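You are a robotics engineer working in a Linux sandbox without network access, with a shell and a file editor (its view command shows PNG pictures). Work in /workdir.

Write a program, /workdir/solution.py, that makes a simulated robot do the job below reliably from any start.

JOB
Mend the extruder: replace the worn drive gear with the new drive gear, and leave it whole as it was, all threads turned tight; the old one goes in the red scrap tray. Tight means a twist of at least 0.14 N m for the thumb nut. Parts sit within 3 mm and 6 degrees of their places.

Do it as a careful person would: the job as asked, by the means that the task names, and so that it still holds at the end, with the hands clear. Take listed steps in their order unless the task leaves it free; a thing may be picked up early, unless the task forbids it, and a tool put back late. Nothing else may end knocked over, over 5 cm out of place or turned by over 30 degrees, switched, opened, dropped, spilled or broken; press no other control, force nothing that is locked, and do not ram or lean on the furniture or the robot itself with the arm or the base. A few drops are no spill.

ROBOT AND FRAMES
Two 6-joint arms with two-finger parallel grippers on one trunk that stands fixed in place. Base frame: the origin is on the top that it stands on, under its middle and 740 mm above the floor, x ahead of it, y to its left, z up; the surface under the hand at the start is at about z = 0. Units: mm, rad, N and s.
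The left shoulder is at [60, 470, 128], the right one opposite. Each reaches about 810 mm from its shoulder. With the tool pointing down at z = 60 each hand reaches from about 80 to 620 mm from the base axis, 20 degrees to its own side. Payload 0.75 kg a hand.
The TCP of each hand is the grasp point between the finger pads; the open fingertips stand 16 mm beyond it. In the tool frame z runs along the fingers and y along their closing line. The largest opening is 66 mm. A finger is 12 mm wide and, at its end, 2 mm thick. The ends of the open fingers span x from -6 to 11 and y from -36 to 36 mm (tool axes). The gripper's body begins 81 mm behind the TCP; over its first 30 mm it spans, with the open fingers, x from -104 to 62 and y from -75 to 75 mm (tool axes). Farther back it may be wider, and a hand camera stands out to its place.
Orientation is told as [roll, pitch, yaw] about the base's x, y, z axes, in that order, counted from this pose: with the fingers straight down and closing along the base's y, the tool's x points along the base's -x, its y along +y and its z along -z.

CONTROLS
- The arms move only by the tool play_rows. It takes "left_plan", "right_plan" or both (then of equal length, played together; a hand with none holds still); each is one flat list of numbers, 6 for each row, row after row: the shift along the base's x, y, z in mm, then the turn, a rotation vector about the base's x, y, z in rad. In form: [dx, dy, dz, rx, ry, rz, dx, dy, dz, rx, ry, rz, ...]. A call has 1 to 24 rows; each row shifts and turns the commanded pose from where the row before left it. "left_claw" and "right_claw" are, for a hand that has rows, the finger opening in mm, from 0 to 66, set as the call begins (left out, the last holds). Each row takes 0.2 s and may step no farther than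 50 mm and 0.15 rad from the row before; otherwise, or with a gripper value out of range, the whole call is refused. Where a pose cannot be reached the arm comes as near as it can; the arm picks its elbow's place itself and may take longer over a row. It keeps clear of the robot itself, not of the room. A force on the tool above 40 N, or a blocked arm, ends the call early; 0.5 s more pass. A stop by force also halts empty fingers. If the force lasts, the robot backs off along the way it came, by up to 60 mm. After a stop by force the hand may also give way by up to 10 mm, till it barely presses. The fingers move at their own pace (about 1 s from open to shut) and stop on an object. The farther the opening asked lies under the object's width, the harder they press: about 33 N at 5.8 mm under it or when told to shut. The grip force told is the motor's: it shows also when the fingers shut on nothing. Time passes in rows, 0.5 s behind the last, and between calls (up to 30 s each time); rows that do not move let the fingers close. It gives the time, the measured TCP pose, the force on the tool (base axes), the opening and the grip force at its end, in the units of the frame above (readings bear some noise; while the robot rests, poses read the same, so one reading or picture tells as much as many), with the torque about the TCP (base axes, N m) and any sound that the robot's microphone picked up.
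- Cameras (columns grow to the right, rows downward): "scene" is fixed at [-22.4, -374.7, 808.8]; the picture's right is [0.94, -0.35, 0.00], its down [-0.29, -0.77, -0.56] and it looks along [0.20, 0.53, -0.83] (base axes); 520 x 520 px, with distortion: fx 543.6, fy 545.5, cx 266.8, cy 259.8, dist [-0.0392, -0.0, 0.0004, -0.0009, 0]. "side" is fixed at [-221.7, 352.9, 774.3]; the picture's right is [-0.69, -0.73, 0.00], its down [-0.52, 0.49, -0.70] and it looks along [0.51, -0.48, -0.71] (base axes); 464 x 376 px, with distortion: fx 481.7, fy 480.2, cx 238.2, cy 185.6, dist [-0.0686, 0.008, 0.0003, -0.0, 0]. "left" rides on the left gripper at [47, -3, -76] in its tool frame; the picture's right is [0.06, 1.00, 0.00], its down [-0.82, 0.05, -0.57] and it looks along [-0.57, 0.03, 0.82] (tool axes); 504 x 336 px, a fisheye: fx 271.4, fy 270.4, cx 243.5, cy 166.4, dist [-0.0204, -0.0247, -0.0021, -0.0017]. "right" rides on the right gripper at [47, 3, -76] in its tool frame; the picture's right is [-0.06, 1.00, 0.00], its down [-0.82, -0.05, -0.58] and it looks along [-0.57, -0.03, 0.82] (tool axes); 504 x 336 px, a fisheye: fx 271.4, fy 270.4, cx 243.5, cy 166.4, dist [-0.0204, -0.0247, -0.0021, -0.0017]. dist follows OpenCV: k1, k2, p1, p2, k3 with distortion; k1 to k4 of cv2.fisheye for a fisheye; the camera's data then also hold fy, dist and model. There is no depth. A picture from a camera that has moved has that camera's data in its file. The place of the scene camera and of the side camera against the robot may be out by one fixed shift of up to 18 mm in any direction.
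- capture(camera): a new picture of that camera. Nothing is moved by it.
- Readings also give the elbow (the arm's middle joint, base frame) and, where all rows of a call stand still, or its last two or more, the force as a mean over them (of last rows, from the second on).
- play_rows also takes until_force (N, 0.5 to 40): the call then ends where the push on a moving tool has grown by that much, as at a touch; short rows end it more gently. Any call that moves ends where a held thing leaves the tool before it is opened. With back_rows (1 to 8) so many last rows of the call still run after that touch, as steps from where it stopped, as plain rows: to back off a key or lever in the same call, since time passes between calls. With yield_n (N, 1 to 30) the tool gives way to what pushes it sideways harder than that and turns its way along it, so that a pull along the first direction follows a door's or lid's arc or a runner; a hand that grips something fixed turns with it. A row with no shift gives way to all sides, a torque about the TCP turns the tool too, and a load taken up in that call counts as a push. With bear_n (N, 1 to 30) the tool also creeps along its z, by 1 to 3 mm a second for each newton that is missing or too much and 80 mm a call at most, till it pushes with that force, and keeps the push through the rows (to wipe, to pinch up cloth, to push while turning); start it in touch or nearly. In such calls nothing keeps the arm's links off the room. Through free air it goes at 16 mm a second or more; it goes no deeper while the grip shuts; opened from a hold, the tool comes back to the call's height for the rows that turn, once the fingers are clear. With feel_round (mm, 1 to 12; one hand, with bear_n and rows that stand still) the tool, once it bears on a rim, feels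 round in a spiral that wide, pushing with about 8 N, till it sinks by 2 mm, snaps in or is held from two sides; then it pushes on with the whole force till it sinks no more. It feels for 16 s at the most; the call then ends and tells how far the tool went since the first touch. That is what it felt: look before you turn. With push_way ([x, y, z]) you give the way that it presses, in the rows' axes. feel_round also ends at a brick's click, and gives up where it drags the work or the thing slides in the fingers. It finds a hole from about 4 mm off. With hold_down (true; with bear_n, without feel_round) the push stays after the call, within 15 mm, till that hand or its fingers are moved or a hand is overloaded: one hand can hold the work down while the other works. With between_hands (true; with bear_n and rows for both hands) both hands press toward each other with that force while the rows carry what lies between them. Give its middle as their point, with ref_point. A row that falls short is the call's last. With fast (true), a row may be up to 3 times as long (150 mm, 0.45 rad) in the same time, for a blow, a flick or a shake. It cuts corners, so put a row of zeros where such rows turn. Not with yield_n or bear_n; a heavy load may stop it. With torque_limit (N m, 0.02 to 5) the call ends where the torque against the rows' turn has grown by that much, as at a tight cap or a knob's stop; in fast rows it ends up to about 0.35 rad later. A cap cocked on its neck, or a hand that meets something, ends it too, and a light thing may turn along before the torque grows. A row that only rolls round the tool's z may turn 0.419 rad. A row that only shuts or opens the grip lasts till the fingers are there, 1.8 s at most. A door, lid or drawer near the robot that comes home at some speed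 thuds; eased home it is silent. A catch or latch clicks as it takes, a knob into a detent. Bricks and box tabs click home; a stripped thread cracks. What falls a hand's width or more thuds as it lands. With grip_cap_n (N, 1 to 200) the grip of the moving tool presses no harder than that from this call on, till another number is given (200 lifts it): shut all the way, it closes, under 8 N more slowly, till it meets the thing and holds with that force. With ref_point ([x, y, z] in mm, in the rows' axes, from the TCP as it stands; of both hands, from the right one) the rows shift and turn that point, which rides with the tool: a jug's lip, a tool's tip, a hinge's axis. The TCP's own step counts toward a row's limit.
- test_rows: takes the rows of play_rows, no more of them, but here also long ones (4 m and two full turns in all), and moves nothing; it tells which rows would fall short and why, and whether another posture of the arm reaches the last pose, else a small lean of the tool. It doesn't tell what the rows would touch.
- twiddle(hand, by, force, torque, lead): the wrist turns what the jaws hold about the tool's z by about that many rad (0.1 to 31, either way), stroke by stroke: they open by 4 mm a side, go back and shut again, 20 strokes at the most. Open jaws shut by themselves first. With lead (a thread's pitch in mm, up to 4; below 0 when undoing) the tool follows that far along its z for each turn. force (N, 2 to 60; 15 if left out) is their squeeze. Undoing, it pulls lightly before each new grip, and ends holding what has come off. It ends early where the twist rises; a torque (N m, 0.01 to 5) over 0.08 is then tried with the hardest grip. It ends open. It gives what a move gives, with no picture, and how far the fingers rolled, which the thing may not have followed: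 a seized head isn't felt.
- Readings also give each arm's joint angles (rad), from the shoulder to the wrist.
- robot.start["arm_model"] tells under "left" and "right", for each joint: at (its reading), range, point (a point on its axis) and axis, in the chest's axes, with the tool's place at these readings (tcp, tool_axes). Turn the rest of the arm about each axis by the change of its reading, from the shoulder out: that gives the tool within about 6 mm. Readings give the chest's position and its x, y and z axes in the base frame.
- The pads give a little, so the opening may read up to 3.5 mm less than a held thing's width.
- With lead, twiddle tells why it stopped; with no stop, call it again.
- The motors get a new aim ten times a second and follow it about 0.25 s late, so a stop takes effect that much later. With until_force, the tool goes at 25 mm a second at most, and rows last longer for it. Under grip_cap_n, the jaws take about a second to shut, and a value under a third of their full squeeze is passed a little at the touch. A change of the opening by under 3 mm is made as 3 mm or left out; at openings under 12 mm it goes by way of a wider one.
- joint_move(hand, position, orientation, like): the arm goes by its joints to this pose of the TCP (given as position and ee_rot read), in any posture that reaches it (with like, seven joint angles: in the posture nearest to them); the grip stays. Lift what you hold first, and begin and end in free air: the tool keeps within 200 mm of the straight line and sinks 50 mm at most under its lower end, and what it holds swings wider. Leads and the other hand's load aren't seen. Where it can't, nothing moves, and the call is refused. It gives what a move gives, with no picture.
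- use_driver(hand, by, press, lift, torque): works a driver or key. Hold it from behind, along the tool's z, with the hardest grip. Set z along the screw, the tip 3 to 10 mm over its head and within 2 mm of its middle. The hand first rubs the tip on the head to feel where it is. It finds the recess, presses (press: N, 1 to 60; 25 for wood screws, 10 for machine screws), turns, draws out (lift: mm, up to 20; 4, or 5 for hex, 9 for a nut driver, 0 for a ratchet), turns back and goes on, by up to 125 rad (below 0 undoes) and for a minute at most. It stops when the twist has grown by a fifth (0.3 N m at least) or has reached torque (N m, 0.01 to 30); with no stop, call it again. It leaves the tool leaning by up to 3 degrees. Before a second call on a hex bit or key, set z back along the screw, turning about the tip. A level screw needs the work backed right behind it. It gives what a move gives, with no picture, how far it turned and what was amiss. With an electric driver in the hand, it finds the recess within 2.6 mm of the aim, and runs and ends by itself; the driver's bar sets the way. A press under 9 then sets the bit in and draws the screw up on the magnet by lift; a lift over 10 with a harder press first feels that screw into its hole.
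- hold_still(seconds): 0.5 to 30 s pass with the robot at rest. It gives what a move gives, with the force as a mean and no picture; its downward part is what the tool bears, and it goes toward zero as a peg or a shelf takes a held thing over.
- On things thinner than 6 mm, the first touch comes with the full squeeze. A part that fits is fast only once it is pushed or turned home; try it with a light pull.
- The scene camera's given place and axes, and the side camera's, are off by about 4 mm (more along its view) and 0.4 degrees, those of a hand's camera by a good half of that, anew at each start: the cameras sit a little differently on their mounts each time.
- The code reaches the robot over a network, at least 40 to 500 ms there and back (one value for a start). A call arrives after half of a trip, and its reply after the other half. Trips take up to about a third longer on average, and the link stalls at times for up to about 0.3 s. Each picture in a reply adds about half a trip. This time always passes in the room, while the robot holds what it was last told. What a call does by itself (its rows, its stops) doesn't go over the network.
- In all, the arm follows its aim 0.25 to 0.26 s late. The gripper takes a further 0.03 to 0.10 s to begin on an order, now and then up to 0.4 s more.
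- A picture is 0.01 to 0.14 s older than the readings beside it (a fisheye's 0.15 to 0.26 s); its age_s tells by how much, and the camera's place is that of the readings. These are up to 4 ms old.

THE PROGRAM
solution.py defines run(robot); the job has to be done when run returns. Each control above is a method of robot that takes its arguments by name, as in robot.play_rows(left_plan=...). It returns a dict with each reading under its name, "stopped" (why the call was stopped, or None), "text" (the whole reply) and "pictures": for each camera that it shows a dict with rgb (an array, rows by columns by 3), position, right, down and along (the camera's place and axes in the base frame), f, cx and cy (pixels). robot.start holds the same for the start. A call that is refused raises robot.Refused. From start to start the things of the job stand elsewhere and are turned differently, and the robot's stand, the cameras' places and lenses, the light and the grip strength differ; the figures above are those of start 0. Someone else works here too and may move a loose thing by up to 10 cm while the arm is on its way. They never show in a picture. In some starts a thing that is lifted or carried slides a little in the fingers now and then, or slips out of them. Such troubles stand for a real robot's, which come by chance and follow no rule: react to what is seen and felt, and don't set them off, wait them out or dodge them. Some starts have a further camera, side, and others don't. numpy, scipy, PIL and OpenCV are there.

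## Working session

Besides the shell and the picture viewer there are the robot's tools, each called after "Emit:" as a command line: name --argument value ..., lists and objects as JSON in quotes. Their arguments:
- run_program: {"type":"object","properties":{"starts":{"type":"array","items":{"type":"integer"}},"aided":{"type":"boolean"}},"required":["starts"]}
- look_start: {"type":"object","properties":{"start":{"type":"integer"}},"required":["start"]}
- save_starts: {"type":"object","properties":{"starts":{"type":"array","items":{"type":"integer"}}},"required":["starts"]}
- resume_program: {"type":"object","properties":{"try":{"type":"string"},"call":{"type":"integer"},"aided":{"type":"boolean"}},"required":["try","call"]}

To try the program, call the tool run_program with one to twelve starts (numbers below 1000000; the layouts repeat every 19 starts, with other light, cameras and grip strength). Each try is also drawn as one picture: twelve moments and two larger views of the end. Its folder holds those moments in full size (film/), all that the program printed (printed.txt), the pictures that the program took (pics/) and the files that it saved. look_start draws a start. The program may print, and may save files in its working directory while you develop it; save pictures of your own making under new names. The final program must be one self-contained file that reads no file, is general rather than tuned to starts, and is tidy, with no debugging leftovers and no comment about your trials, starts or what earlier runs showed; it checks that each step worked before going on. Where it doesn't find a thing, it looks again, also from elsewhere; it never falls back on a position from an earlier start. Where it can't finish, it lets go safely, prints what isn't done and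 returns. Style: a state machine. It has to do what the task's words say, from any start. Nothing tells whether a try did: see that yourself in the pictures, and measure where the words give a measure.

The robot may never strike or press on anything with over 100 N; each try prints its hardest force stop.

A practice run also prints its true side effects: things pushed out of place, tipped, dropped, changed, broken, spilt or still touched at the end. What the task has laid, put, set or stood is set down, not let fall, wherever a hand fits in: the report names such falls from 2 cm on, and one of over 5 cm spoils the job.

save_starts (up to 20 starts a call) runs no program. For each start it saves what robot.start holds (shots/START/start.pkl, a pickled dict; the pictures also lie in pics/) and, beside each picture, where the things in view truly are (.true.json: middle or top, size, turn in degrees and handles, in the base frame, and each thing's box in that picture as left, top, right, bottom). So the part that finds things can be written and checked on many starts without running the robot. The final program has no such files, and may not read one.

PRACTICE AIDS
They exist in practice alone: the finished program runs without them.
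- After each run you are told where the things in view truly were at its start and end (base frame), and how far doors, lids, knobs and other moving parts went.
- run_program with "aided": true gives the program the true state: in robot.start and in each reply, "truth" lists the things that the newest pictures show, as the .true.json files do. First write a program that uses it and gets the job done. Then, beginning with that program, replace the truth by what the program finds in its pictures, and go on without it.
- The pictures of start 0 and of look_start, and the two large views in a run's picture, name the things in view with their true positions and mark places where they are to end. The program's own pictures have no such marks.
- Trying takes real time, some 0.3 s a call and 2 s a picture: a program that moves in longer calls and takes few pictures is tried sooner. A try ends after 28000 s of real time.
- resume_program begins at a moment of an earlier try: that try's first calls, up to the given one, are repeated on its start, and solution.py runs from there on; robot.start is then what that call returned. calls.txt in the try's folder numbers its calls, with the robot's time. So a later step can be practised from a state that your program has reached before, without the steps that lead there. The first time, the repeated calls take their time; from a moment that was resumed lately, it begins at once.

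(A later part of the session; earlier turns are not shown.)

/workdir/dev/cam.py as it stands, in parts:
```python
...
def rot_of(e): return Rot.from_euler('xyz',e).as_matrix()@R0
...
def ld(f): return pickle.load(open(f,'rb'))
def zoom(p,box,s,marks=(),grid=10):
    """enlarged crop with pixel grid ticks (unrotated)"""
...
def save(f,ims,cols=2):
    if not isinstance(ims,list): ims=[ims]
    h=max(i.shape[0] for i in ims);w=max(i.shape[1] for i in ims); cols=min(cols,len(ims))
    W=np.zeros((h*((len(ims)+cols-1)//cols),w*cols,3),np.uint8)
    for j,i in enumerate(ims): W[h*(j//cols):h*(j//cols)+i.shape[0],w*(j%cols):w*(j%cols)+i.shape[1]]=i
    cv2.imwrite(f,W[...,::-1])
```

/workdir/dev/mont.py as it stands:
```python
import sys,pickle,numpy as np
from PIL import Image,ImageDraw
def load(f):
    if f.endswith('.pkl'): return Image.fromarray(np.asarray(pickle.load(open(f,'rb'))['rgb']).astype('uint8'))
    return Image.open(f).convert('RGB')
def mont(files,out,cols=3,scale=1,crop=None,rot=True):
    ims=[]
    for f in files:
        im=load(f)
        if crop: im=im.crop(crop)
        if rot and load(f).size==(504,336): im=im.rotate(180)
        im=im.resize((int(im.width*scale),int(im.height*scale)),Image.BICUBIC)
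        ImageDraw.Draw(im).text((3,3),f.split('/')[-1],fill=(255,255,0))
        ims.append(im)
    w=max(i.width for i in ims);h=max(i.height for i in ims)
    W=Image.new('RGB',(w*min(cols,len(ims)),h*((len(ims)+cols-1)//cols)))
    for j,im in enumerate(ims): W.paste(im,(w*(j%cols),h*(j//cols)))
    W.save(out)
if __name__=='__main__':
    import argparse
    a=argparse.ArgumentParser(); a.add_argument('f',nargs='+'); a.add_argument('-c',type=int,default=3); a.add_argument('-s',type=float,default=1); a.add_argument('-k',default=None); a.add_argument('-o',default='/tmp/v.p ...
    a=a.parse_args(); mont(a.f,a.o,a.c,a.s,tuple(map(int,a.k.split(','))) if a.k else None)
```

```bash
cd /workdir; cat > dev/kin.py <<'EOF'
import numpy as np
from scipy.spatial.transform import Rotation as Rot
class Chain:
    def __init__(s,m,chest):
        k=[0,1,3,4,5,6]
        s.at=np.array(m['at'])[k]; s.pt=np.array(m['point'])[k]+chest
        a=np.array(m['axis'])[k]; s.ax=a/np.linalg.norm(a,axis=1)[:,None]
        u,_,v=np.linalg.svd(np.array(m['tool_axes']).T); s.R=u@v; s.p=np.array(m['tcp'])+chest
        s.rng=np.array(m['range'])[k]
    def fk(s,q):
        R=np.eye(3);t=np.zeros(3);A=[];P=[]
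        for a,p,d in zip(s.ax,s.pt,q-s.at):
            A.append(R@a);P.append(R@p+t)
            r=Rot.from_rotvec(a*d).as_matrix(); t=R@(p-r@p)+t; R=R@r
        p=R@s.p+t;A=np.array(A)
        J=np.vstack([np.cross(A,p-np.array(P)).T,A.T])
        return p,R@s.R,J
    def ik(s,p,R,q):
        q=np.array(q,float)
        for i in range(30):
            a,B,J=s.fk(q); e=np.r_[p-a,Rot.from_matrix(R@B.T).as_rotvec()]
            d=np.linalg.solve(J,e); q+=d*min(1,.3/max(1e-9,np.abs(d).max()))
            if np.abs(d).max()<1e-7:break
        return q
EOF
cat > /tmp/t.py <<'EOF'
import sys; sys.path.insert(0,'/workdir/dev')
from cam import *; from kin import *
m,L=ld('/workdir/runs/004_start0/log.pkl')
c=Chain(m['right'],np.array([0,0,128.]))
np.set_printoptions(suppress=True,linewidth=200)
for tag,p,R,rep in L:
    q=np.array(rep['right_joint angles'])[[0,1,3,4,5,6]]
    qc=c.ik(p,R,q); qm=c.ik(np.array(rep['right_position']),rot_of(rep['right_ee_rot']),q)
    print(tag,'qc',np.round(qc*1000).astype(int),'lag',np.round((qc-qm)*1000,1),'qm-q',np.round((qm-q)*1000,1))
EOF
python3 /tmp/t.py
```

```text
ax0 qc [1237  280 1493    1 1370  736] lag [-3.9 17.9 -0.5 -2.7 -5.5 -7.4] qm-q [-1.7 -0.  -0.7  0.3  1.1 -1.2]
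ax0 qc [1233  282 1490    1 1371  732] lag [-8.3 16.6 -3.4 -2.6 -4.1 -8.8] qm-q [ 0.2  0.5 -1.1  0.2  0.8  0.8]
ax0 qc [1229  284 1486    1 1372  728] lag [-6.4 16.7 -8.4 -2.8  3.5 -4.8] qm-q [-1.   0.5 -1.3  0.4  1.2 -2.4]
ax0 qc [1224  287 1483    1 1373  723] lag [ -8.3  18.8 -12.1  -2.1   4.5  -6.8] qm-q [ 0.6  0.7 -1.  -0.3  1.3  0.3]
ax0 qc [1220  289 1480    1 1374  719] lag [ -8.4  20.1 -14.8  -2.9   6.5  -6.8] qm-q [-0.6 -0.3 -1.7  0.5  0.4 -0.1]
ax0 qc [1224  287 1483    1 1373  723] lag [ -4.1  17.4 -11.8  -2.1   5.6  -2.7] qm-q [-0.6  0.1 -1.3 -0.3  0.3  0.1]
ax0 qc [1229  284 1486    1 1372  728] lag [ 0.2 15.1 -8.7 -2.1  4.8  1.7] qm-q [-0.6  0.2 -1.1 -0.3 -0.   0.1]
ax0 qc [1233  282 1490    1 1371  732] lag [ 4.5 12.8 -5.6 -2.1  4.   4. ] qm-q [-0.6  0.3 -0.8 -0.3 -0.4  0.1]
ax0 qc [1237  280 1493    1 1370  736] lag [ 7.1 10.1 -4.7 -1.9  3.   3.5] qm-q [ 0.2  0.8  0.5 -0.5 -0.3 -0. ]
ax0 qc [1242  278 1496    1 1369  741] lag [ 8.   7.6 -3.7 -1.7  1.7  5.3] qm-q [-0.3  1.1 -1.3 -0.7 -0.1 -1.5]
ax0 qc [1246  276 1499    1 1368  745] lag [ 8.9  6.4 -4.6 -1.6  2.4  6.3] qm-q [ 0.1  0.2  0.7 -0.8 -1.8  0.9]
ax0 qc [1250  273 1502    1 1367  750] lag [ 7.3  3.9 -6.4 -1.5  3.9  4.6] qm-q [ 0.2  0.6 -1.4 -0.9 -0.3  1. ]
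ax0 qc [1255  271 1505    1 1366  754] lag [ 8.5  2.7 -5.3 -3.   5.3  6.1] qm-q [ 0.4 -0.3  0.6  0.6 -0.7  0.9]
ax0 qc [1259  269 1508    1 1365  758] lag [ 9.2  1.  -7.3 -2.9  6.2  6.8] qm-q [ 0.1 -0.7  0.5  0.5 -1.5  1.6]
ax0 qc [1264  267 1511    1 1364  763] lag [ 7.4 -1.7 -6.6 -2.8  5.5  5. ] qm-q [-0.7  0.1 -0.1  0.4  0.2  0.8]
ax0 qc [1259  269 1508    1 1365  758] lag [  3.    0.5 -10.3  -2.8   6.9   0.6] qm-q [-0.8 -0.2  0.6  0.4 -0.2  0.7]
ax0 qc [1255  271 1505    1 1366  754] lag [ -1.5   3.4 -14.1  -2.8   7.9  -3.9] qm-q [-0.7 -1.   1.4  0.4 -0.3  0.8]
ax0 qc [1250  273 1502    1 1367  750] lag [ -5.7   5.4 -16.1  -2.    5.7  -4.3] qm-q [-0.8  1.1  0.3 -0.4  0.9  1.8]
ax0 qc [1246  276 1499    1 1368  745] lag [ -7.3   8.1 -19.4  -2.    6.3  -5.9] qm-q [ 0.4  0.5  0.5 -0.4  1.3  1.1]
ax0 qc [1242  278 1496    1 1369  741] lag [ -8.7   9.4 -21.7  -2.    7.3  -7.2] qm-q [ 0.4  1.3 -0.3 -0.4  1.3  1. ]
ax1 qc [1243  284 1487    1 1372  742] lag [ -7.3  16.6 -27.5  -1.4   9.4  -6. ] qm-q [ 0.5  0.4 -0.8 -1.   1.2  1.3]
ax1 qc [1245  290 1477    1 1375  744] lag [ -5.4  20.8 -30.1  -1.5  10.6  -4.1] qm-q [ 0.1  0.5 -0.6 -0.9  1.1  0.9]
ax1 qc [1246  297 1468    1 1378  745] lag [ -3.5  17.9 -23.8  -2.2   8.   -2.1] qm-q [-0.4 -0.2 -0.4 -0.2 -0.2  0.3]
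ax1 qc [1248  303 1458    1 1381  747] lag [ -2.   17.7 -20.9  -2.2   5.3  -0.6] qm-q [-0.4  1.4 -0.8 -0.2  1.7  0.2]
ax1 qc [1249  309 1449    1 1384  748] lag [ -0.5  18.7 -24.6  -2.2   7.9   0.9] qm-q [-0.5  0.7 -1.7 -0.2  1.2  0.2]
ax1 qc [1248  303 1458    1 1381  747] lag [ -1.8  11.9 -14.4  -2.2   4.5  -0.4] qm-q [-0.6  0.1 -0.3 -0.2  1.4  0. ]
ax1 qc [1246  297 1468    1 1378  745] lag [-3.1  6.4 -7.5 -2.4  6.  -1.7] qm-q [-0.8 -0.7  0.4 -0.  -0.2 -0.1]
ax1 qc [1245  290 1477    1 1375  744] lag [-4.5 -0.9 -4.1 -2.8  2.1 -3. ] qm-q [-0.8  1.2 -0.6  0.4  0.6 -0.3]
ax1 qc [1243  284 1487    1 1372  742] lag [-5.6 -6.1 -3.8 -1.9  2.1 -4.2] qm-q [-1.3  0.1 -1.5 -0.5  1.5 -0.6]
ax1 qc [1242  278 1496    1 1369  741] lag [-8.4 -4.7 -3.7 -0.5  2.  -7.3] qm-q [ 0.1 -0.6  0.6 -1.9 -0.4  1.1]
ax1 qc [1240  271 1505    1 1366  739] lag [-6.8 -6.3 -5.4 -1.9  3.8 -5.4] qm-q [ 1.  -0.3 -0.4 -0.5  0.8  0.7]
ax1 qc [1239  265 1514    1 1363  738] lag [-7.8 -2.5 -8.3 -1.9  2.9 -6.4] qm-q [ 0.4  0.7 -1.3 -0.5  1.8  0.1]
ax1 qc [1237  259 1523    1 1360  736] lag [-6.9 -5.9 -2.7 -1.8  0.7 -5.5] qm-q [ 0.1  0.8 -2.9 -0.6  3.2 -0.2]
ax1 qc [1236  253 1533    1 1357  735] lag [-5.5 -3.3 -6.5 -2.6  4.  -4. ] qm-q [0.2 1.  0.  0.2 0.  0.7]
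ax1 qc [1234  247 1542    1 1354  733] lag [-6.3 -3.6 -7.4 -2.6  5.3 -4.7] qm-q [-0.6 -0.9  0.9  0.2 -0.  -0.1]
ax1 qc [1236  253 1533    1 1357  735] lag [ -4.6   2.4 -15.8  -1.8   5.6  -3.2] qm-q [-0.8  0.3 -1.6 -0.6  0.5 -0.1]
ax1 qc [1237  259 1523    1 1360  736] lag [ -3.4   8.  -21.2  -1.8   5.4  -2. ] qm-q [-0.5  0.9 -1.3 -0.6  1.5  0.2]
ax1 qc [1239  265 1514    1 1363  738] lag [ -1.8  15.8 -24.   -1.5   9.6  -0.5] qm-q [-0.5 -0.6  0.4 -0.9 -0.8  0.2]
ax1 qc [1240  271 1505    1 1366  739] lag [  0.6  19.5 -25.4  -3.    8.6   2.2] qm-q [-1.4 -1.1 -0.3  0.6 -1.  -1. ]
ax1 qc [1242  278 1496    1 1369  741] lag [  1.8  18.4 -23.3  -3.    7.5   3.4] qm-q [-1.1 -0.7  1.3  0.6  0.1 -0.6]
ax2 qc [1242  276 1491    1 1375  741] lag [  1.6  16.  -26.2  -2.9  10.1   3.2] qm-q [-0.9  0.3 -0.6  0.5  1.7 -0.4]
ax2 qc [1242  275 1486    1 1381  741] lag [  1.6  13.9 -23.5  -2.9   9.4   3.2] qm-q [-0.9  1.1 -1.2  1.5  1.5 -0.4]
ax2 qc [1242  274 1481    1 1387  741] lag [  0.8  13.2 -25.8  -2.1  10.4   2.2] qm-q [-0.1  0.6 -0.8  0.7 -0.2  0.6]
ax2 qc [1242  273 1476    1 1393  741] lag [  1.2  12.  -24.3  -2.1  10.1   2.6] qm-q [-0.6  0.6 -0.3  0.7  1.2  0.2]
ax2 qc [1242  271 1471    1 1400  741] lag [  1.   10.  -21.4  -2.1   9.2   2.4] qm-q [-0.3  1.3  0.8  0.7 -0.6  0.4]
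ax2 qc [1242  273 1476    1 1393  741] lag [  1.6  12.1 -17.   -3.    7.6   3.1] qm-q [-0.9  0.5  1.4  1.6 -2.3 -0.3]
ax2 qc [1242  274 1481    1 1387  741] lag [ 1.5 12.  -9.8 -1.8  6.2  2.9] qm-q [-0.8  1.8 -0.8  0.4  1.9 -0.1]
ax2 qc [1242  275 1486    1 1381  741] lag [ 1.7 13.4 -6.5 -2.   4.3  3.1] qm-q [-1.  -0.4 -1.2  0.6  1.7 -0.3]
ax2 qc [1242  276 1491    1 1375  741] lag [ 0.1 14.8 -7.1 -1.3  5.7  1.4] qm-q [ 0.6 -0.4 -0.8 -0.1  1.1  1.4]
ax2 qc [1242  278 1496    1 1369  741] lag [ 0.4 14.7 -3.  -1.3  1.6  1.7] qm-q [ 0.3  1.  -2.  -0.1  2.   1.1]
ax2 qc [1242  279 1501    1 1362  741] lag [ 0.6 17.5 -9.  -1.3  4.9  2. ] qm-q [ 0.1 -0.4 -0.3 -0.1 -0.5  0.8]
ax2 qc [1242  281 1505    1 1356  741] lag [ 1.2 16.9 -6.8 -2.2  6.8  2.8] qm-q [-0.6 -0.3  1.3  0.8 -1.5 -0. ]
ax2 qc [1242  282 1510    1 1350  741] lag [ 1.1 16.8 -4.3 -2.2  4.4  2.6] qm-q [-0.4  0.2  1.5  0.8 -1.2  0.1]
ax2 qc [1242  283 1515    1 1344  741] lag [ 1.  18.9 -9.8 -2.2  7.8  2.5] qm-q [-0.3 -0.4  0.5  0.8 -2.7  0.2]
ax2 qc [1242  285 1519    1 1338  741] lag [  0.4  18.6 -10.4  -2.2   8.7   2. ] qm-q [ 0.2 -0.6  0.7  0.8 -0.7  0.7]
ax2 qc [1242  283 1515    1 1344  741] lag [  0.5  15.8 -14.2  -2.    9.6   2. ] qm-q [ 0.2  0.6 -0.1  0.6 -0.5  0.8]
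ax2 qc [1242  282 1510    1 1350  741] lag [  0.3  13.6 -18.4  -2.4   9.6   1.9] qm-q [ 0.4  1.3 -0.5  1.   0.6  0.9]
ax2 qc [1242  281 1505    1 1356  741] lag [  0.6  12.6 -23.4  -3.   13.4   2.2] qm-q [ 0.1  0.9 -0.2  1.6 -1.1  0.5]
ax2 qc [1242  279 1501    1 1362  741] lag [  0.2  10.9 -27.6  -1.9  11.7   1.7] qm-q [ 0.5  1.2 -0.6  0.5 -0.3  1.1]
ax2 qc [1242  278 1496    1 1369  741] lag [  0.   10.2 -25.9  -1.9  10.7   1.4] qm-q [ 0.7  0.5 -0.1  0.5 -0.1  1.4]
rest qc [1242  278 1496    1 1369  741] lag [ -0.1   8.9 -22.3  -1.9   8.4   1.3] qm-q [ 0.8  1.8 -1.7  0.5  0.2 -0.5]
ax3 qc [1239  268 1510    6 1350  737] lag [ -1.7   0.8 -10.4  -2.8   7.8  -2. ] qm-q [ 0.1  0.5  0.2 -0.6  0.1 -0.5]
ax3 qc [1237  259 1524   11 1331  734] lag [-4.3 -4.  -8.  -2.5  4.4 -2.5] qm-q [ 0.4  1.  -0.3  1.2  0.9 -0.5]
ax3 qc [1235  250 1537   16 1313  730] lag [-7.2 -3.5 -8.3  2.   4.2 -6.2] qm-q [ 1.   0.4 -0.3 -0.1  1.4 -0.4]
ax3 qc [1237  259 1524   11 1331  734] lag [ -4.    6.5 -23.7  -4.    8.    0.1] qm-q [ 0.1 -0.5 -0.6  0.7 -1.7 -1.2]
ax3 qc [1239  268 1510    6 1350  737] lag [ -2.3  15.6 -19.   -1.5   3.1   4.1] qm-q [ 0.7 -0.3 -0.2  0.1 -0.1  0.4]
ax3 qc [1242  278 1496    1 1369  741] lag [  0.2  18.5 -24.5  -5.4  13.5   5.3] qm-q [ 0.5 -0.8  0.4 -1.  -0.9  0.4]
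ax3 qc [1244  287 1482   -4 1387  744] lag [  2.3  19.7 -26.3  -3.   12.4   6.9] qm-q [ 0.6  0.4  0.4 -1.3 -0.1  2. ]
ax3 qc [1246  297 1468   -9 1406  747] lag [  5.1  20.8 -28.   -2.1  12.6  10.6] qm-q [-0.  -2.1  0.1 -0.  -1.7 -0.6]
ax3 qc [1248  306 1454  -14 1425  750] lag [  6.   17.2 -20.1   0.2   6.6   7.3] qm-q [ 1.2 -0.8  1.2 -2.  -1.1  2.5]
ax3 qc [1246  297 1468   -9 1406  747] lag [ 5.6  7.8 -6.4 -4.1  0.4  7.6] qm-q [-0.5 -1.   1.5  0.  -1.5 -0.6]
ax3 qc [1244  287 1482   -4 1387  744] lag [ 2.5 -2.7 -4.5  1.   2.6  3.3] qm-q [ 0.4 -0.1 -0.4 -0.3 -1.3  0.6]
ax3 qc [1242  278 1496    1 1369  741] lag [-0.  -5.8 -4.   1.1  2.1 -1.2] qm-q [ 0.7  0.5 -1.  -0.5 -0.5  2. ]
ax4 qc [1235  281 1491   15 1375  731] lag [ -5.1   0.3 -13.4  -0.1   5.3  -2. ] qm-q [ 1.2 -0.3  0.7 -0.9  1.7  0.4]
ax4 qc [1229  284 1486   29 1382  722] lag [ -3.8   4.2 -19.7  -2.    8.1   1.8] qm-q [ 0.5 -0.9  2.2  0.3 -1.5 -0.6]
ax4 qc [1222  288 1482   44 1388  713] lag [ -8.2   7.2 -21.9   6.4   4.5  -3.3] qm-q [ 1.4 -0.4 -0.4 -0.8  1.8  0.4]
ax4 qc [1229  284 1486   29 1382  722] lag [ -0.2   4.2 -17.3  -5.   -0.9   6.8] qm-q [-0.1  1.2 -0.2 -0.6  0.5 -0.6]
ax4 qc [1235  281 1491   15 1375  731] lag [  4.9   0.1 -11.8  -2.1   3.    6.4] qm-q [ 0.2  1.9 -1.   0.1  2.1  1. ]
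ax4 qc [1242  278 1496    1 1369  741] lag [ 7.7 -2.1 -7.9 -6.  -0.9  5.9] qm-q [ 0.   0.8 -0.2  1.6  1.6 -0.1]
ax4 qc [1248  275 1501  -14 1362  750] lag [ 6.1 -4.9 -3.9 -5.5 -4.   4.2] qm-q [-0.9  0.5  0.7  0.6 -0.7 -0.9]
ax4 qc [1255  271 1505  -29 1356  760] lag [ 8.9 -3.6 -6.2 -7.5  2.6  6.2] qm-q [-0.  -1.   0.6 -0.1  0.5  1.8]
ax4 qc [1261  268 1510  -43 1350  770] lag [ 5.1 -6.4 -2.4 -1.3 -1.7  1.8] qm-q [ 1.3  0.9 -0.4 -0.1  0.8  2.1]
ax4 qc [1255  271 1505  -29 1356  760] lag [ -1.5  -1.5 -10.8   0.5   3.2   2. ] qm-q [-0.7  0.9 -0.7 -1.1 -0.1  1.1]
ax4 qc [1248  275 1501  -14 1362  750] lag [ -6.3   2.4 -16.1  -2.1   4.5   0. ] qm-q [-0.5  0.2 -0.2  0.1 -0.2  0.3]
ax4 qc [1242  278 1496    1 1369  741] lag [-11.2   5.7 -20.4   5.5   2.9  -9.3] qm-q [ 1.9 -0.  -0.6 -1.9  0.7  1.1]
ax5 qc [1242  278 1496    1 1369  726] lag [-10.6   5.3 -19.4   2.    2.9 -11. ] qm-q [ 1.3  0.4 -1.6 -1.4  0.7 -0.2]
ax5 qc [1242  278 1496    1 1369  711] lag [ -8.2   5.7 -19.4  -0.8   3.7  -5. ] qm-q [ 1.9 -0.  -1.7 -1.7 -0.1 -0.2]
ax5 qc [1242  278 1496    1 1369  696] lag [ -6.7   7.  -20.2  -2.3   5.9  -7.2] qm-q [ 0.4 -1.3  1.2 -0.1 -0.3 -0. ]
ax5 qc [1242  278 1496    1 1369  711] lag [ -6.9   5.5 -18.4  -1.7   7.7   8.5] qm-q [ 0.6  1.2 -0.6 -0.7  0.9 -0.7]
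ax5 qc [1242  278 1496    1 1369  726] lag [ -5.6   6.9 -19.8  -3.8   4.1   5.2] qm-q [-0.7 -0.2  0.8  1.4 -0.5 -0.4]
ax5 qc [1242  278 1496    1 1369  741] lag [ -6.9   6.9 -19.4  -1.3   8.2  -0.7] qm-q [ 0.6 -0.2  0.4 -1.1  0.4 -0.5]
ax5 qc [1242  278 1496    1 1369  756] lag [ -6.7   7.4 -19.7  -1.4  10.9   6.6] qm-q [ 0.4 -0.7  0.7 -1.  -0.3 -0.8]
ax5 qc [1242  278 1496    1 1369  771] lag [ -6.6   8.1 -20.9  -1.4   9.9   0.7] qm-q [ 0.3 -1.5  1.8  0.  -1.3  0.1]
ax5 qc [1242  278 1496    1 1369  786] lag [ -6.8   7.3 -19.   -0.7   5.3   5.3] qm-q [ 0.5 -0.6 -0.  -0.7  0.3  2.5]
ax5 qc [1242  278 1496    1 1369  771] lag [ -5.8   7.6 -19.   -2.2   9.3  -7.3] qm-q [-0.5 -0.9 -0.   0.8 -0.7  0.1]
ax5 qc [1242  278 1496    1 1369  756] lag [ -5.7   7.4 -18.4  -2.    6.   -3.3] qm-q [-0.6 -0.7 -0.6  0.7  1.6  0.1]
ax5 qc [1242  278 1496    1 1369  741] lag [ -5.5   7.7 -19.2  -2.7   4.3  -9.9] qm-q [-0.8 -1.   0.2  1.3 -2.7  0.7]
dither0 qc [1242  278 1496    1 1369  741] lag [ 1.   6.5 -9.9 -1.4  1.9  0.2] qm-q [-0.3  0.2 -0.1 -0.  -0.3  0.6]
dither1 qc [1242  278 1496    1 1369  741] lag [ 0.7 -0.9 -9.2 -1.1  1.6 -0.1] qm-q [ 0.   0.6 -0.8 -0.3 -0.   0.9]
dither2 qc [1242  278 1496    1 1369  741] lag [-0.2 -0.2 -8.9 -1.1  0.6 -1. ] qm-q [ 0.9 -0.1  0.9 -0.3  0.   1.8]
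dither0 qc [1242  278 1496    1 1369  741] lag [ -0.    0.8 -12.1  -2.4   1.3   1.5] qm-q [ 0.7 -1.1  0.1  1.   0.3 -0.7]
dither1 qc [1242  278 1496    1 1369  741] lag [-0.2  2.5 -5.1 -0.6 -1.   0.9] qm-q [ 0.9  1.2 -2.  -0.8  1.6 -0.1]
dither2 qc [1242  278 1496    1 1369  741] lag [-0.2  3.1 -8.3 -0.6  1.6  0.9] qm-q [ 0.9  0.6  0.3 -0.8 -0.  -0.1]
dither0 qc [1242  278 1496    1 1369  741] lag [ 1.1  3.4 -9.8 -2.1  4.2  0.5] qm-q [-0.4  0.3 -0.2  0.7 -0.6  0.2]
dither1 qc [1242  278 1496    1 1369  741] lag [  0.7   1.4 -11.3  -1.8   2.    0. ] qm-q [ 0.   0.3  1.3  0.4 -0.4  0.7]
dither2 qc [1242  278 1496    1 1369  741] lag [ 0.4  2.  -8.4 -1.8 -1.5 -0.3] qm-q [ 0.3 -0.3  0.4  0.4  0.1  1.1]
```

```bash
cd /workdir; cat > dev/exp2.py <<'EOF'
class Arm:
    def __init__(s,robot,h):
        s.r=robot;s.h=h;s.rep=robot.start
        s.ch=Chain(robot.start['arm_model'][h],np.array([0,0,128.]))
        s.cp=np.array(s.rep[h+'_position'],float); s.cR=rot_of(s.rep[h+'_ee_rot'])
        s.lo=np.array([-8,-4,-25,-4,3,-7])*1e-3; s.hi=np.array([8,18,-6,4,9,6])*1e-3
        s.dp=np.zeros(3); s.dR=np.eye(3)
    def meas(s): return np.array(s.rep[s.h+'_position'],float),rot_of(s.rep[s.h+'_ee_rot'])
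    def q(s): return s.ch.ik(*s.meas(),np.array(s.rep[s.h+'_joint angles'])[[0,1,3,4,5,6]])
    def say(s,tag):
        h=s.h;rep=s.rep
        print(tag,'t',rep['t'],'pos',rep[h+'_position'],'rot',rep[h+'_ee_rot'],'F',rep[h+'_contact_force'],'M',rep[h+'_moment'],'op',rep[h+'_opening'],rep[h+'_finger_force'],'stop',rep['stopped'])
    def send(s,p,R,claw=None,step=25,rest=0,**kw):
        rv=Rot.from_matrix(R@s.cR.T).as_rotvec(); d=p-s.cp
        n=int(max(1,np.ceil(np.linalg.norm(d)/step),np.ceil(np.linalg.norm(rv)/0.12)))
        rows=[list(d/n)+list(rv/n)]*n+[[0]*6]*rest
        for i in range(0,len(rows),24):
            a={s.h+'_plan':[float(x) for r in rows[i:i+24] for x in r]}
            if claw is not None: a[s.h+'_claw']=claw
            s.rep=s.r.play_rows(**a,**kw)
        s.cp,s.cR=np.array(p,float),R
    def tgt(s,p,e): return np.array(p,float)-s.dp, s.dR.T@rot_of(e)
    def go(s,p,e,**kw):
        p,R=s.tgt(p,e); q=s.q(); qs=s.ch.ik(p,R,q); d=qs-q
        w=np.clip(d/0.004,-1,1); lag=(s.lo+s.hi)/2+w*(s.hi-s.lo)/2
        a,B,_=s.ch.fk(qs+lag); s.send(a,B,**kw)
        print('  go err',np.round(s.meas()[0]-p,1),np.round((s.q()-qs)*1e3,1))
    def fine(s,p,e,tol=.4,n=8):
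        p,R=s.tgt(p,e)
        for k in range(n):
            q=s.q(); qs=s.ch.ik(p,R,q); d=qs-q; qc=s.ch.ik(s.cp,s.cR,q); lag=qc-q
            m=s.meas()[0]-p
            print('  fine',k,np.round(m,1),'d',np.round(d*1e3,1),'lag',np.round(lag*1e3,1))
            if np.hypot(*m[:2])<tol and abs(m[2])<2*tol: break
            new=np.where(d>.0007,np.maximum(s.hi,lag),np.where(d<-.0007,np.minimum(s.lo,lag),lag))+.8*d
            a,B,_=s.ch.fk(q+new); s.send(a,B)
    def pic(s,tag,cam=None):
        cam=cam or s.h
        rep=s.r.capture(camera=cam); p=dict(rep['pictures'][cam]); p['truth']=rep.get('truth'); p['rep']={k:v for k,v in s.rep.items() if k!='pictures'}
        pickle.dump(p,open('%s.pkl'%tag,'wb')); return p
    def grip(s,w,**kw): s.send(s.cp,s.cR,claw=w,**kw); s.say('grip')
    def resync(s): s.cp,s.cR=s.meas()
EOF
cat dev/exp_base.py dev/kin.py dev/exp2.py > solution.py; cat >> solution.py <<'EOF'
def run(robot):
    np.set_printoptions(suppress=True,linewidth=200)
    L=Arm(robot,'left');A=Arm(robot,'right')
    A.dp=np.array([3,1.3,-2.5]);A.dR=Rot.from_rotvec(np.radians([-.5,-2.4,.3])).as_matrix()
    L.go([250,250,249],[0,0,0])
    A.go([175,-40,150],[0,0,.785])
    for p in [[175,-40,140],[173,-40,140],[173,-38,140],[174,-39,138],[175,-40,135]]:
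        A.go(p,[0,0,.785]);A.fine(p,[0,0,.785])
    for w in [66,50,35,20,10,0,36]:
        A.grip(w); A.pic('b_w%d'%w)
    A.go([175,-40,105],[0,0,.785]);A.fine([175,-40,105],[0,0,.785]); A.pic('b1')
    A.grip(15); A.pic('b2')
    for k in range(3):
        A.rep=robot.twiddle(hand='right',by=-6.28,force=30,torque=.5,lead=-1.0); print(A.rep['text']); A.say('tw'); A.pic('b3_%d'%k)
        print([t for t in A.pic('tmp')['truth'] if 'nut' in t['name']])
EOF
```

```text
(no output)
```

Emit:
run_program --starts '[0]' --aided true

```text
start 0: the program ran to its end; ended at 172 s after 61 calls; force stops 0; side effects: ex nut0 is still touched; picture: runs/005_start0/film.png
truly, at the start (base frame, mm): new drive gear middle [245.0, 106.0, 9.0], turned -60.0 degrees; heat sink middle [155.0, -20.0, 58.0], turned -90.0 degrees; spacer middle [175.0, -40.0, 69.0], turned -90.0 degrees; spacer middle [135.0, 0.0, 69.0], turned -90.0 degrees; cooling fan middle [155.0, -20.0, 80.0], turned -90.0 degrees; thumb nut middle [175.0, -40.0, 93.0], turned -90.0 degrees; thumb nut middle [135.0, 0.0, 93.0], turned -90.0 degrees; red scrap tray top [246.0, -87.0, 4.0], turned -38.0 degrees; extruder leaflet middle [452.0, 64.0, 133.0], turned -84.0 degrees; scrap tray middle [246.0, -87.0, 14.0], turned -38.0 degrees; oil can middle [550.0, -320.0, 93.0], turned -70.0 degrees
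truly, at the end (base frame, mm): new drive gear middle [245.0, 106.0, 9.0], turned -60.0 degrees; heat sink middle [155.0, -20.0, 58.0], turned -90.0 degrees; spacer middle [175.0, -40.0, 70.0], turned -90.0 degrees; spacer middle [135.0, 0.0, 69.0], turned -90.0 degrees; cooling fan middle [155.0, -20.0, 80.0], turned -90.0 degrees; thumb nut middle [175.0, -40.0, 95.0], turned 69.0 degrees; thumb nut middle [135.0, 0.0, 93.0], turned -90.0 degrees; red scrap tray top [246.0, -87.0, 4.0], turned -38.0 degrees; scrap tray middle [246.0, -87.0, 14.0], turned -38.0 degrees; extruder leaflet middle [452.0, 64.0, 133.0], turned -84.0 degrees
 -90.0, 'tilt': 0, 'foot_top_z': [86.0, 100.0]}]
t: 115.5
left_position: [250.3, 250.5, 256.2]
left_ee_rot: [-0.009, -0.005, 0.003]
left_contact_force: [-0.1, -0.8, 0.2]
left_mean force: [0.11, 0.18, -0.05]
left_moment: [0.0, 0.01, 0.05]
left_opening: 65.9
left_finger_force: 0.1
left_joint angles: [0.855, -0.23, 0.0, 1.726, 0.002, 1.635, 0.859]
left_elbow: [52.9, 478.0, 434.2]
right_position: [180.7, -34.1, 103.4]
right_ee_rot: [-0.037, -0.021, -2.403]
right_contact_force: [0.4, 1.3, 1.2]
right_mean force: [0.23, 0.73, -0.03]
right_moment: [-0.03, 0.02, 0.0]
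right_opening: 32.6
right_finger_force: 0.1
right_joint angles: [1.281, 0.368, 0.0, 1.484, 0.044, 1.286, -2.611]
right_elbow: [107.1, -312.9, 385.9]
chest position: [0.1, -0.1, 128.2]
chest axes: [[1.0, 0.0, 0.0], [0.0, 1.0, 0.0], [0.0, 0.0, 1.0]]
fingers rolled: -6.283
strokes: 3
tw t 115.5 pos [180.7, -34.1, 103.4] rot [-0.037, -0.021, -2.403] F [0.4, 1.3, 1.2] M [-0.03, 0.02, 0.0] op 32.6 0.1 stop None
[{'name': 'thumb nut', 'centre': [175.0, -40.0, 94.0], 'size': [22.0, 22.0, 14.0], 'yaw': -97.0, 'tilt': 0, 'foot_top_z': [87.0, 101.0]}, {'name': 'thumb nut', 'centre': [135.0, 0.0, 93.0], 'size': [22.0, 22.0, 14.0], 'yaw': -90.0, 'tilt': 0, 'foot_top_z': [86.0, 100.0]}]
t: 170.5
left_position: [250.3, 250.6, 256.3]
left_ee_rot: [-0.009, -0.005, 0.003]
left_contact_force: [-0.1, -0.3, -0.9]
left_mean force: [0.05, -0.03, -0.05]
left_moment: [0.01, -0.04, 0.01]
left_opening: 65.9
left_finger_force: 0.0
left_joint angles: [0.855, -0.23, 0.0, 1.726, 0.002, 1.635, 0.857]
left_elbow: [52.9, 478.0, 434.2]
right_position: [163.1, -51.8, 108.8]
right_ee_rot: [0.037, 0.017, 0.758]
right_contact_force: [-0.8, -1.4, -2.3]
right_mean force: [-0.76, -1.29, -0.83]
right_moment: [0.06, 0.03, 0.0]
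right_opening: 6.6
right_finger_force: 33.3
right_joint angles: [1.311, 0.293, 0.0, 1.581, 0.042, 1.264, 0.539]
right_elbow: [96.9, -331.1, 398.1]
chest position: [0.1, -0.1, 128.2]
chest axes: [[1.0, 0.0, 0.0], [0.0, 1.0, 0.0], [0.0, 0.0, 1.0]]
fingers rolled: -3.142
strokes: 2
stopped: the grip shut on nothing
tw t 170.5 pos [163.1, -51.8, 108.8] rot [0.037, 0.017, 0.758] F [-0.8, -1.4, -2.3] M [0.06, 0.03, 0.0] op 6.6 33.3 stop the grip shut on nothing
[{'name': 'thumb nut', 'centre': [175.0, -40.0, 95.0], 'size': [22.0, 22.0, 14.0], 'yaw': 69.0, 'tilt': 0, 'foot_top_z': [88.0, 102.0]}, {'name': 'thumb nut', 'centre': [135.0, 0.0, 93.0], 'size': [22.0, 22.0, 14.0], 'yaw': -90.0, 'tilt': 0, 'foot_top_z': [86.0, 100.0]}]
```

```bash
cd /workdir; d=$(ls -d runs/* | tail -1); echo $d; grep -v -e '^left' -e '^chest' $d/printed.txt | cut -c1-400; cd $d; python3 ../../dev/mont.py b_w66.pkl b_w20.pkl b_w0.pkl b1.pkl b2.pkl b3_0.pkl b3_1.pkl b3_2.pkl -c 3 -s 1.2
```

```text
runs/005_start0
  go err [ 1.8 -2.3  6.5] [ -0.    5.2 -26.8   0.8  13.    5. ]
  go err [-4.1  1.4 -0.4] [ 5.2  4.7 -5.3 10.2  5.6  2.3]
  go err [0.8 0.2 1.8] [ -5.4   0.7  -6.9   8.6   7.  -10.2]
  fine 0 [0.8 0.2 1.8] d [ 5.4 -0.7  6.9 -8.6 -7.  10.2] lag [ -2.6   9.    0.9 -12.6  -4.    3.7]
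  fine 1 [ 0.9 -1.  -2.5] d [ 2.4  0.4 -9.   0.4  7.8  2.5] lag [  9.3   9.5  -9.5 -10.5   5.2   6.4]
  fine 2 [ 1.4 -0.5  0.6] d [ 2.2  0.2  1.8  2.7 -2.8 -0.6] lag [ 11.    9.6 -21.4  -7.8   4.6   5.4]
  fine 3 [-2.7  1.  -0.3] d [-4.7  0.  -1.2 -4.   2.9 -0.1] lag [ 5.8  9.6 -7.6 -0.6  6.5  5.4]
  fine 4 [-0.6 -0.4 -0.8] d [ 1.7 -1.3 -1.  -6.1 -1.7 -0.6] lag [ -5.4   8.3 -25.8  -9.3   6.7   4.8]
  fine 5 [0.5 1.4 1.2] d [ 1.3 -1.2  5.8 -2.5 -0.1 -3.5] lag [  9.   -5.  -19.7 -10.6   3.2   1.4]
  fine 6 [0.6 1.1 1.5] d [ 1.7 -0.5  5.8 -2.5 -1.4  8.8] lag [ 10.5  -5.3  -1.4 -12.6   1.9   2.5]
  fine 7 [-0.2 -0.2 -0.3] d [-0.5  0.  -1.   0.4  0.1  4.3] lag [  9.6  -5.1  -3.5 -11.6   2.2   8.5]
  go err [-0.2 -0.2 -0.2] [-2.   1.  -0.6  5.1  2.2 -6.5]
  fine 0 [-0.2 -0.2 -0.2] d [ 2.  -1.   0.6 -5.1 -2.2  6.5] lag [  9.6   1.  -10.8  -4.6   3.   12.5]
  go err [0.4 0.3 0.6] [-1.7  0.6 -2.9  2.2  1.8 -5.7]
  fine 0 [0.4 0.3 0.6] d [ 1.7 -0.6  2.9 -2.2 -1.8  5.7] lag [  8.   17.4 -22.1  -6.2   5.   11.7]
  fine 1 [ 0.   0.1 -0.2] d [ 1.  -3.1  3.9 -2.4 -4.8  5.1] lag [ 8.7 14.4 -2.6 -8.2 -1.4 15.6]
  go err [-0.7 -0.9 -1.2] [0.3 0.1 4.1 1.6 0.1 0.1]
  fine 0 [-0.7 -0.9 -1.2] d [-0.3 -0.1 -4.1 -1.6 -0.1 -0.1] lag [ -3.7  -4.1 -10.1  -4.    2.9   2.6]
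  fine 1 [1.1 0.  0.3] d [ 4.2  0.4  0.3 -4.   1.   1.6] lag [  0.5  -3.6 -23.9  -7.7   3.9   4.2]
  fine 2 [1.8 0.3 1.2] d [ 4.5 -0.7  5.1 -1.7 -2.8  1.4] lag [ 11.7  -4.4 -18.9  -8.6   6.    7.1]
  fine 3 [ 0.1 -0.2  0.1] d [-0.1  0.7 -0.6  0.9  0.   1.6] lag [10.7 -3.6 -7.6 -7.3  3.6  8.4]
  go err [-0.6 -0.5 -0.5] [-1.3 -0.2  2.1  5.1  0.6 -6. ]
  fine 0 [-0.6 -0.5 -0.5] d [ 1.3  0.2 -2.1 -5.1 -0.6  6. ] lag [-4.4  7.9 -8.1 -4.1  2.4  2.8]
  fine 1 [-0.8  0.2  0.9] d [ 0.7  0.9  1.5 -5.9 -2.1  3.5] lag [  8.5   8.7 -23.1  -9.    0.4   8.3]
  fine 2 [-1.2 -0.5 -1.3] d [ 0.4  0.6 -5.6 -6.   3.1  1.4] lag [  8.7  18.5 -11.9 -13.8   3.9   9. ]
  fine 3 [ 0.5 -1.8 -0.4] d [ 0.6 -1.2  0.4  3.6 -8.6 -2.4] lag [  9.2  17.2 -23.5  -9.   -0.2   6.3]
  fine 4 [-1.8  1.1  0.9] d [-0.6  0.6  1.9 -8.9  0.5  7.7] lag [  8.5  -3.2 -21.7  -5.7   1.9   1.2]
  fine 5 [-0.9 -0.7 -0.9] d [-0.4  3.7 -8.8 -2.7  6.9  5.2] lag [  8.2   0.5 -15.1  -6.6   8.7   9.7]
  fine 6 [-1.1 -1.2 -0.4] d [-1.   1.6 -3.9 -1.5 -2.2  4.1] lag [  7.4  18.9 -27.1  -7.6   5.5  12.7]
  fine 7 [1.8 0.5 0.1] d [ 3.4 -3.6  5.8  0.4 -2.9 -1. ] lag [ -4.4  15.  -20.6  -6.8   0.5  10.9]
grip t 31.4 pos [173.0, -40.5, 136.5] rot [0.035, 0.021, 0.78] F [2.1, 4.3, 0.5] M [-0.05, 0.04, -0.06] op 65.9 0.1 stop None
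grip t 33.1 pos [171.4, -42.1, 137.0] rot [0.035, 0.03, 0.79] F [0.0, -0.2, -1.5] M [0.02, -0.04, -0.03] op 49.9 0.1 stop None
grip t 35.1 pos [171.6, -42.1, 137.3] rot [0.035, 0.028, 0.79] F [1.0, 1.8, -0.4] M [0.0, 0.02, -0.02] op 35.0 0.0 stop None
grip t 36.9 pos [172.0, -41.6, 137.3] rot [0.033, 0.025, 0.79] F [0.8, 2.3, 0.9] M [-0.03, 0.06, -0.02] op 20.0 0.1 stop None
grip t 38.6 pos [171.5, -40.9, 137.7] rot [0.038, 0.024, 0.794] F [0.9, 2.3, -0.2] M [-0.06, -0.02, 0.01] op 9.9 0.0 stop None
grip t 40.4 pos [171.8, -41.4, 137.4] rot [0.037, 0.024, 0.792] F [0.0, 2.3, 0.1] M [-0.02, 0.01, 0.02] op 0.0 25.9 stop None
grip t 42.6 pos [172.2, -41.0, 137.5] rot [0.035, 0.021, 0.792] F [0.7, 2.3, -0.6] M [-0.02, 0.01, 0.05] op 36.0 0.1 stop None
  go err [-2.5 -0.7  1.5] [ 0.9 -3.5  0.4  9.4  6.6 -3.1]
  fine 0 [-2.5 -0.7  1.5] d [-0.9  3.5 -0.4 -9.4 -6.6  3.1] lag [-2.1 21.5 -6.4 -6.5 -3.6  9.1]
  fine 1 [ 1.5  0.  -1.5] d [ 7.  -1.4 -3.4 -8.8  6.6  2.5] lag [ -0.8  19.4  -9.7 -13.5   4.3  10.9]
  fine 2 [ 2.2 -2.1 -1. ] d [ 6.1 -1.  -2.   0.1 -4.4 -1.2] lag [ 12.7  -4.7 -26.3 -11.6   3.3   9.2]
  fine 3 [-0.6 -0.2  0.8] d [-3.2  0.5  2.2  4.7 -4.7  6.3] lag [  8.3  -4.1 -23.7  -7.   -0.9  -0.5]
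  fine 4 [ 0.5  0.4 -0.5] d [ 4.2  0.2 -2.3 -7.8  5.5  5.3] lag [-3.2 -4.  -8.7 -4.7  5.6 10. ]
  fine 5 [-0.1 -0.6  0.4] d [ 3.3  0.2  0.8 -7.1 -4.4 -2.2] lag [ 10.4  -3.8 -23.8 -10.3   3.5   6.7]
  fine 6 [ 0.1 -0.5 -1.1] d [-0.3  1.4 -5.9  1.9  6.1  8.2] lag [  9.4  -2.4 -12.1  -7.    9.9   1.7]
  fine 7 [-2.8 -1.2 -0.6] d [ -0.4   0.9  -3.9 -11.4  -4.3   7.3] lag [  9.1  18.6 -27.7  -7.8   4.5  11.6]
grip t 55.3 pos [173.2, -41.5, 106.8] rot [0.031, 0.025, 0.78] F [0.8, -4.2, -0.2] M [0.16, 0.0, 0.05] op 20.8 32.5 stop None
t: 81.2
right_position: [174.3, -40.4, 103.5]
right_ee_rot: [-0.035, -0.03, -2.377]
right_contact_force: [1.7, 0.8, 0.4]
right_mean force: [0.52, 1.47, 0.46]
right_moment: [-0.02, 0.03, 0.03]
right_opening: 32.8
right_finger_force: 0.0
right_joint angles: [1.292, 0.351, 0.0, 1.513, 0.045, 1.286, -2.628]
right_elbow: [104.1, -317.1, 388.9]
fingers rolled: -6.283
strokes: 3
tw t 81.2 pos [174.3, -40.4, 103.5] rot [-0.035, -0.03, -2.377] F [1.7, 0.8, 0.4] M [-0.02, 0.03, 0.03] op 32.8 0.0 stop None
[{'name': 'thumb nut', 'centre': [175.0, -40.0, 94.0], 'size': [22.0, 22.0, 14.0], 'yaw': -87.0, 'tilt': 0, 'foot_top_z': [87.0, 101.0]}, {'name': 'thumb nut', 'centre': [135.0, 0.0, 93.0], 'size': [22.0, 22.0, 14.0], 'yaw': -90.0, 'tilt': 0, 'foot_top_z': [86.0, 100.0]}]
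t: 115.5
right_position: [180.7, -34.1, 103.4]
right_ee_rot: [-0.037, -0.021, -2.403]
right_contact_force: [0.4, 1.3, 1.2]
right_mean force: [0.23, 0.73, -0.03]
right_moment: [-0.03, 0.02, 0.0]
right_opening: 32.6
right_finger_force: 0.1
right_joint angles: [1.281, 0.368, 0.0, 1.484, 0.044, 1.286, -2.611]
right_elbow: [107.1, -312.9, 385.9]
fingers rolled: -6.283
strokes: 3
tw t 115.5 pos [180.7, -34.1, 103.4] rot [-0.037, -0.021, -2.403] F [0.4, 1.3, 1.2] M [-0.03, 0.02, 0.0] op 32.6 0.1 stop None
[{'name': 'thumb nut', 'centre': [175.0, -40.0, 94.0], 'size': [22.0, 22.0, 14.0], 'yaw': -97.0, 'tilt': 0, 'foot_top_z': [87.0, 101.0]}, {'name': 'thumb nut', 'centre': [135.0, 0.0, 93.0], 'size': [22.0, 22.0, 14.0], 'yaw': -90.0, 'tilt': 0, 'foot_top_z': [86.0, 100.0]}]
t: 170.5
right_position: [163.1, -51.8, 108.8]
right_ee_rot: [0.037, 0.017, 0.758]
right_contact_force: [-0.8, -1.4, -2.3]
right_mean force: [-0.76, -1.29, -0.83]
right_moment: [0.06, 0.03, 0.0]
right_opening: 6.6
right_finger_force: 33.3
right_joint angles: [1.311, 0.293, 0.0, 1.581, 0.042, 1.264, 0.539]
right_elbow: [96.9, -331.1, 398.1]
fingers rolled: -3.142
strokes: 2
stopped: the grip shut on nothing
tw t 170.5 pos [163.1, -51.8, 108.8] rot [0.037, 0.017, 0.758] F [-0.8, -1.4, -2.3] M [0.06, 0.03, 0.0] op 6.6 33.3 stop the grip shut on nothing
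[{'name': 'thumb nut', 'centre': [175.0, -40.0, 95.0], 'size': [22.0, 22.0, 14.0], 'yaw': 69.0, 'tilt': 0, 'foot_top_z': [88.0, 102.0]}, {'name': 'thumb nut', 'centre': [135.0, 0.0, 93.0], 'size': [22.0, 22.0, 14.0], 'yaw': -90.0, 'tilt': 0, 'foot_top_z': [86.0, 100.0]}]
```

View /tmp/v.png

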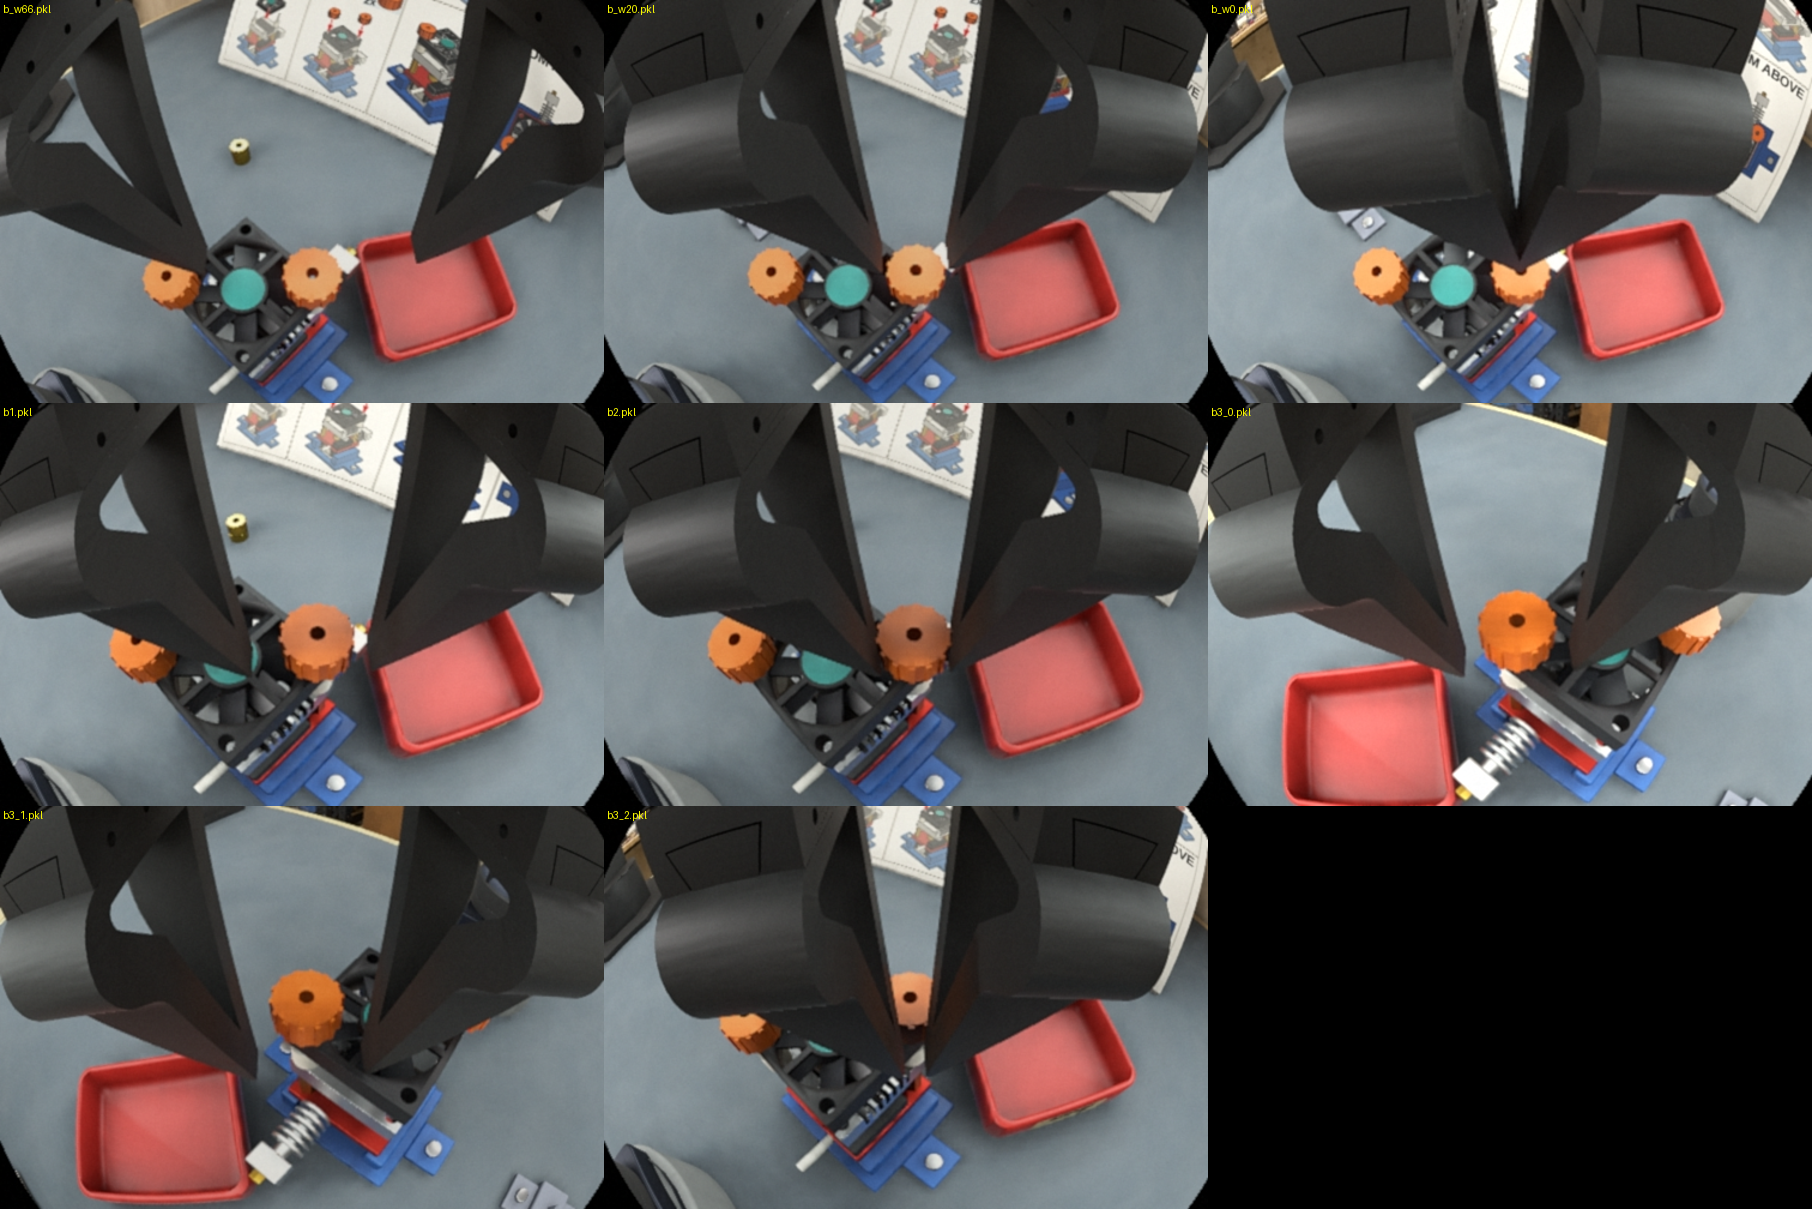

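```bash
cd /workdir; cat > /tmp/t.py <<'EOF'
import sys; sys.path.insert(0,'/workdir/dev')
from cam import *
ims=[]
for n in ['b_w66','b_w35','b_w10']:
    p=ld(f'/workdir/runs/005_start0/{n}.pkl'); p['rgb']=(255*(p['rgb']/255.)**.6).astype('uint8')
    ims.append(zoom(p,(0,60,504,336),3.6))
save('/tmp/v.png',ims[:2],1)
save('/tmp/w.png',ims[2:],1)
EOF
python3 /tmp/t.py
```

```text
(no output)
```

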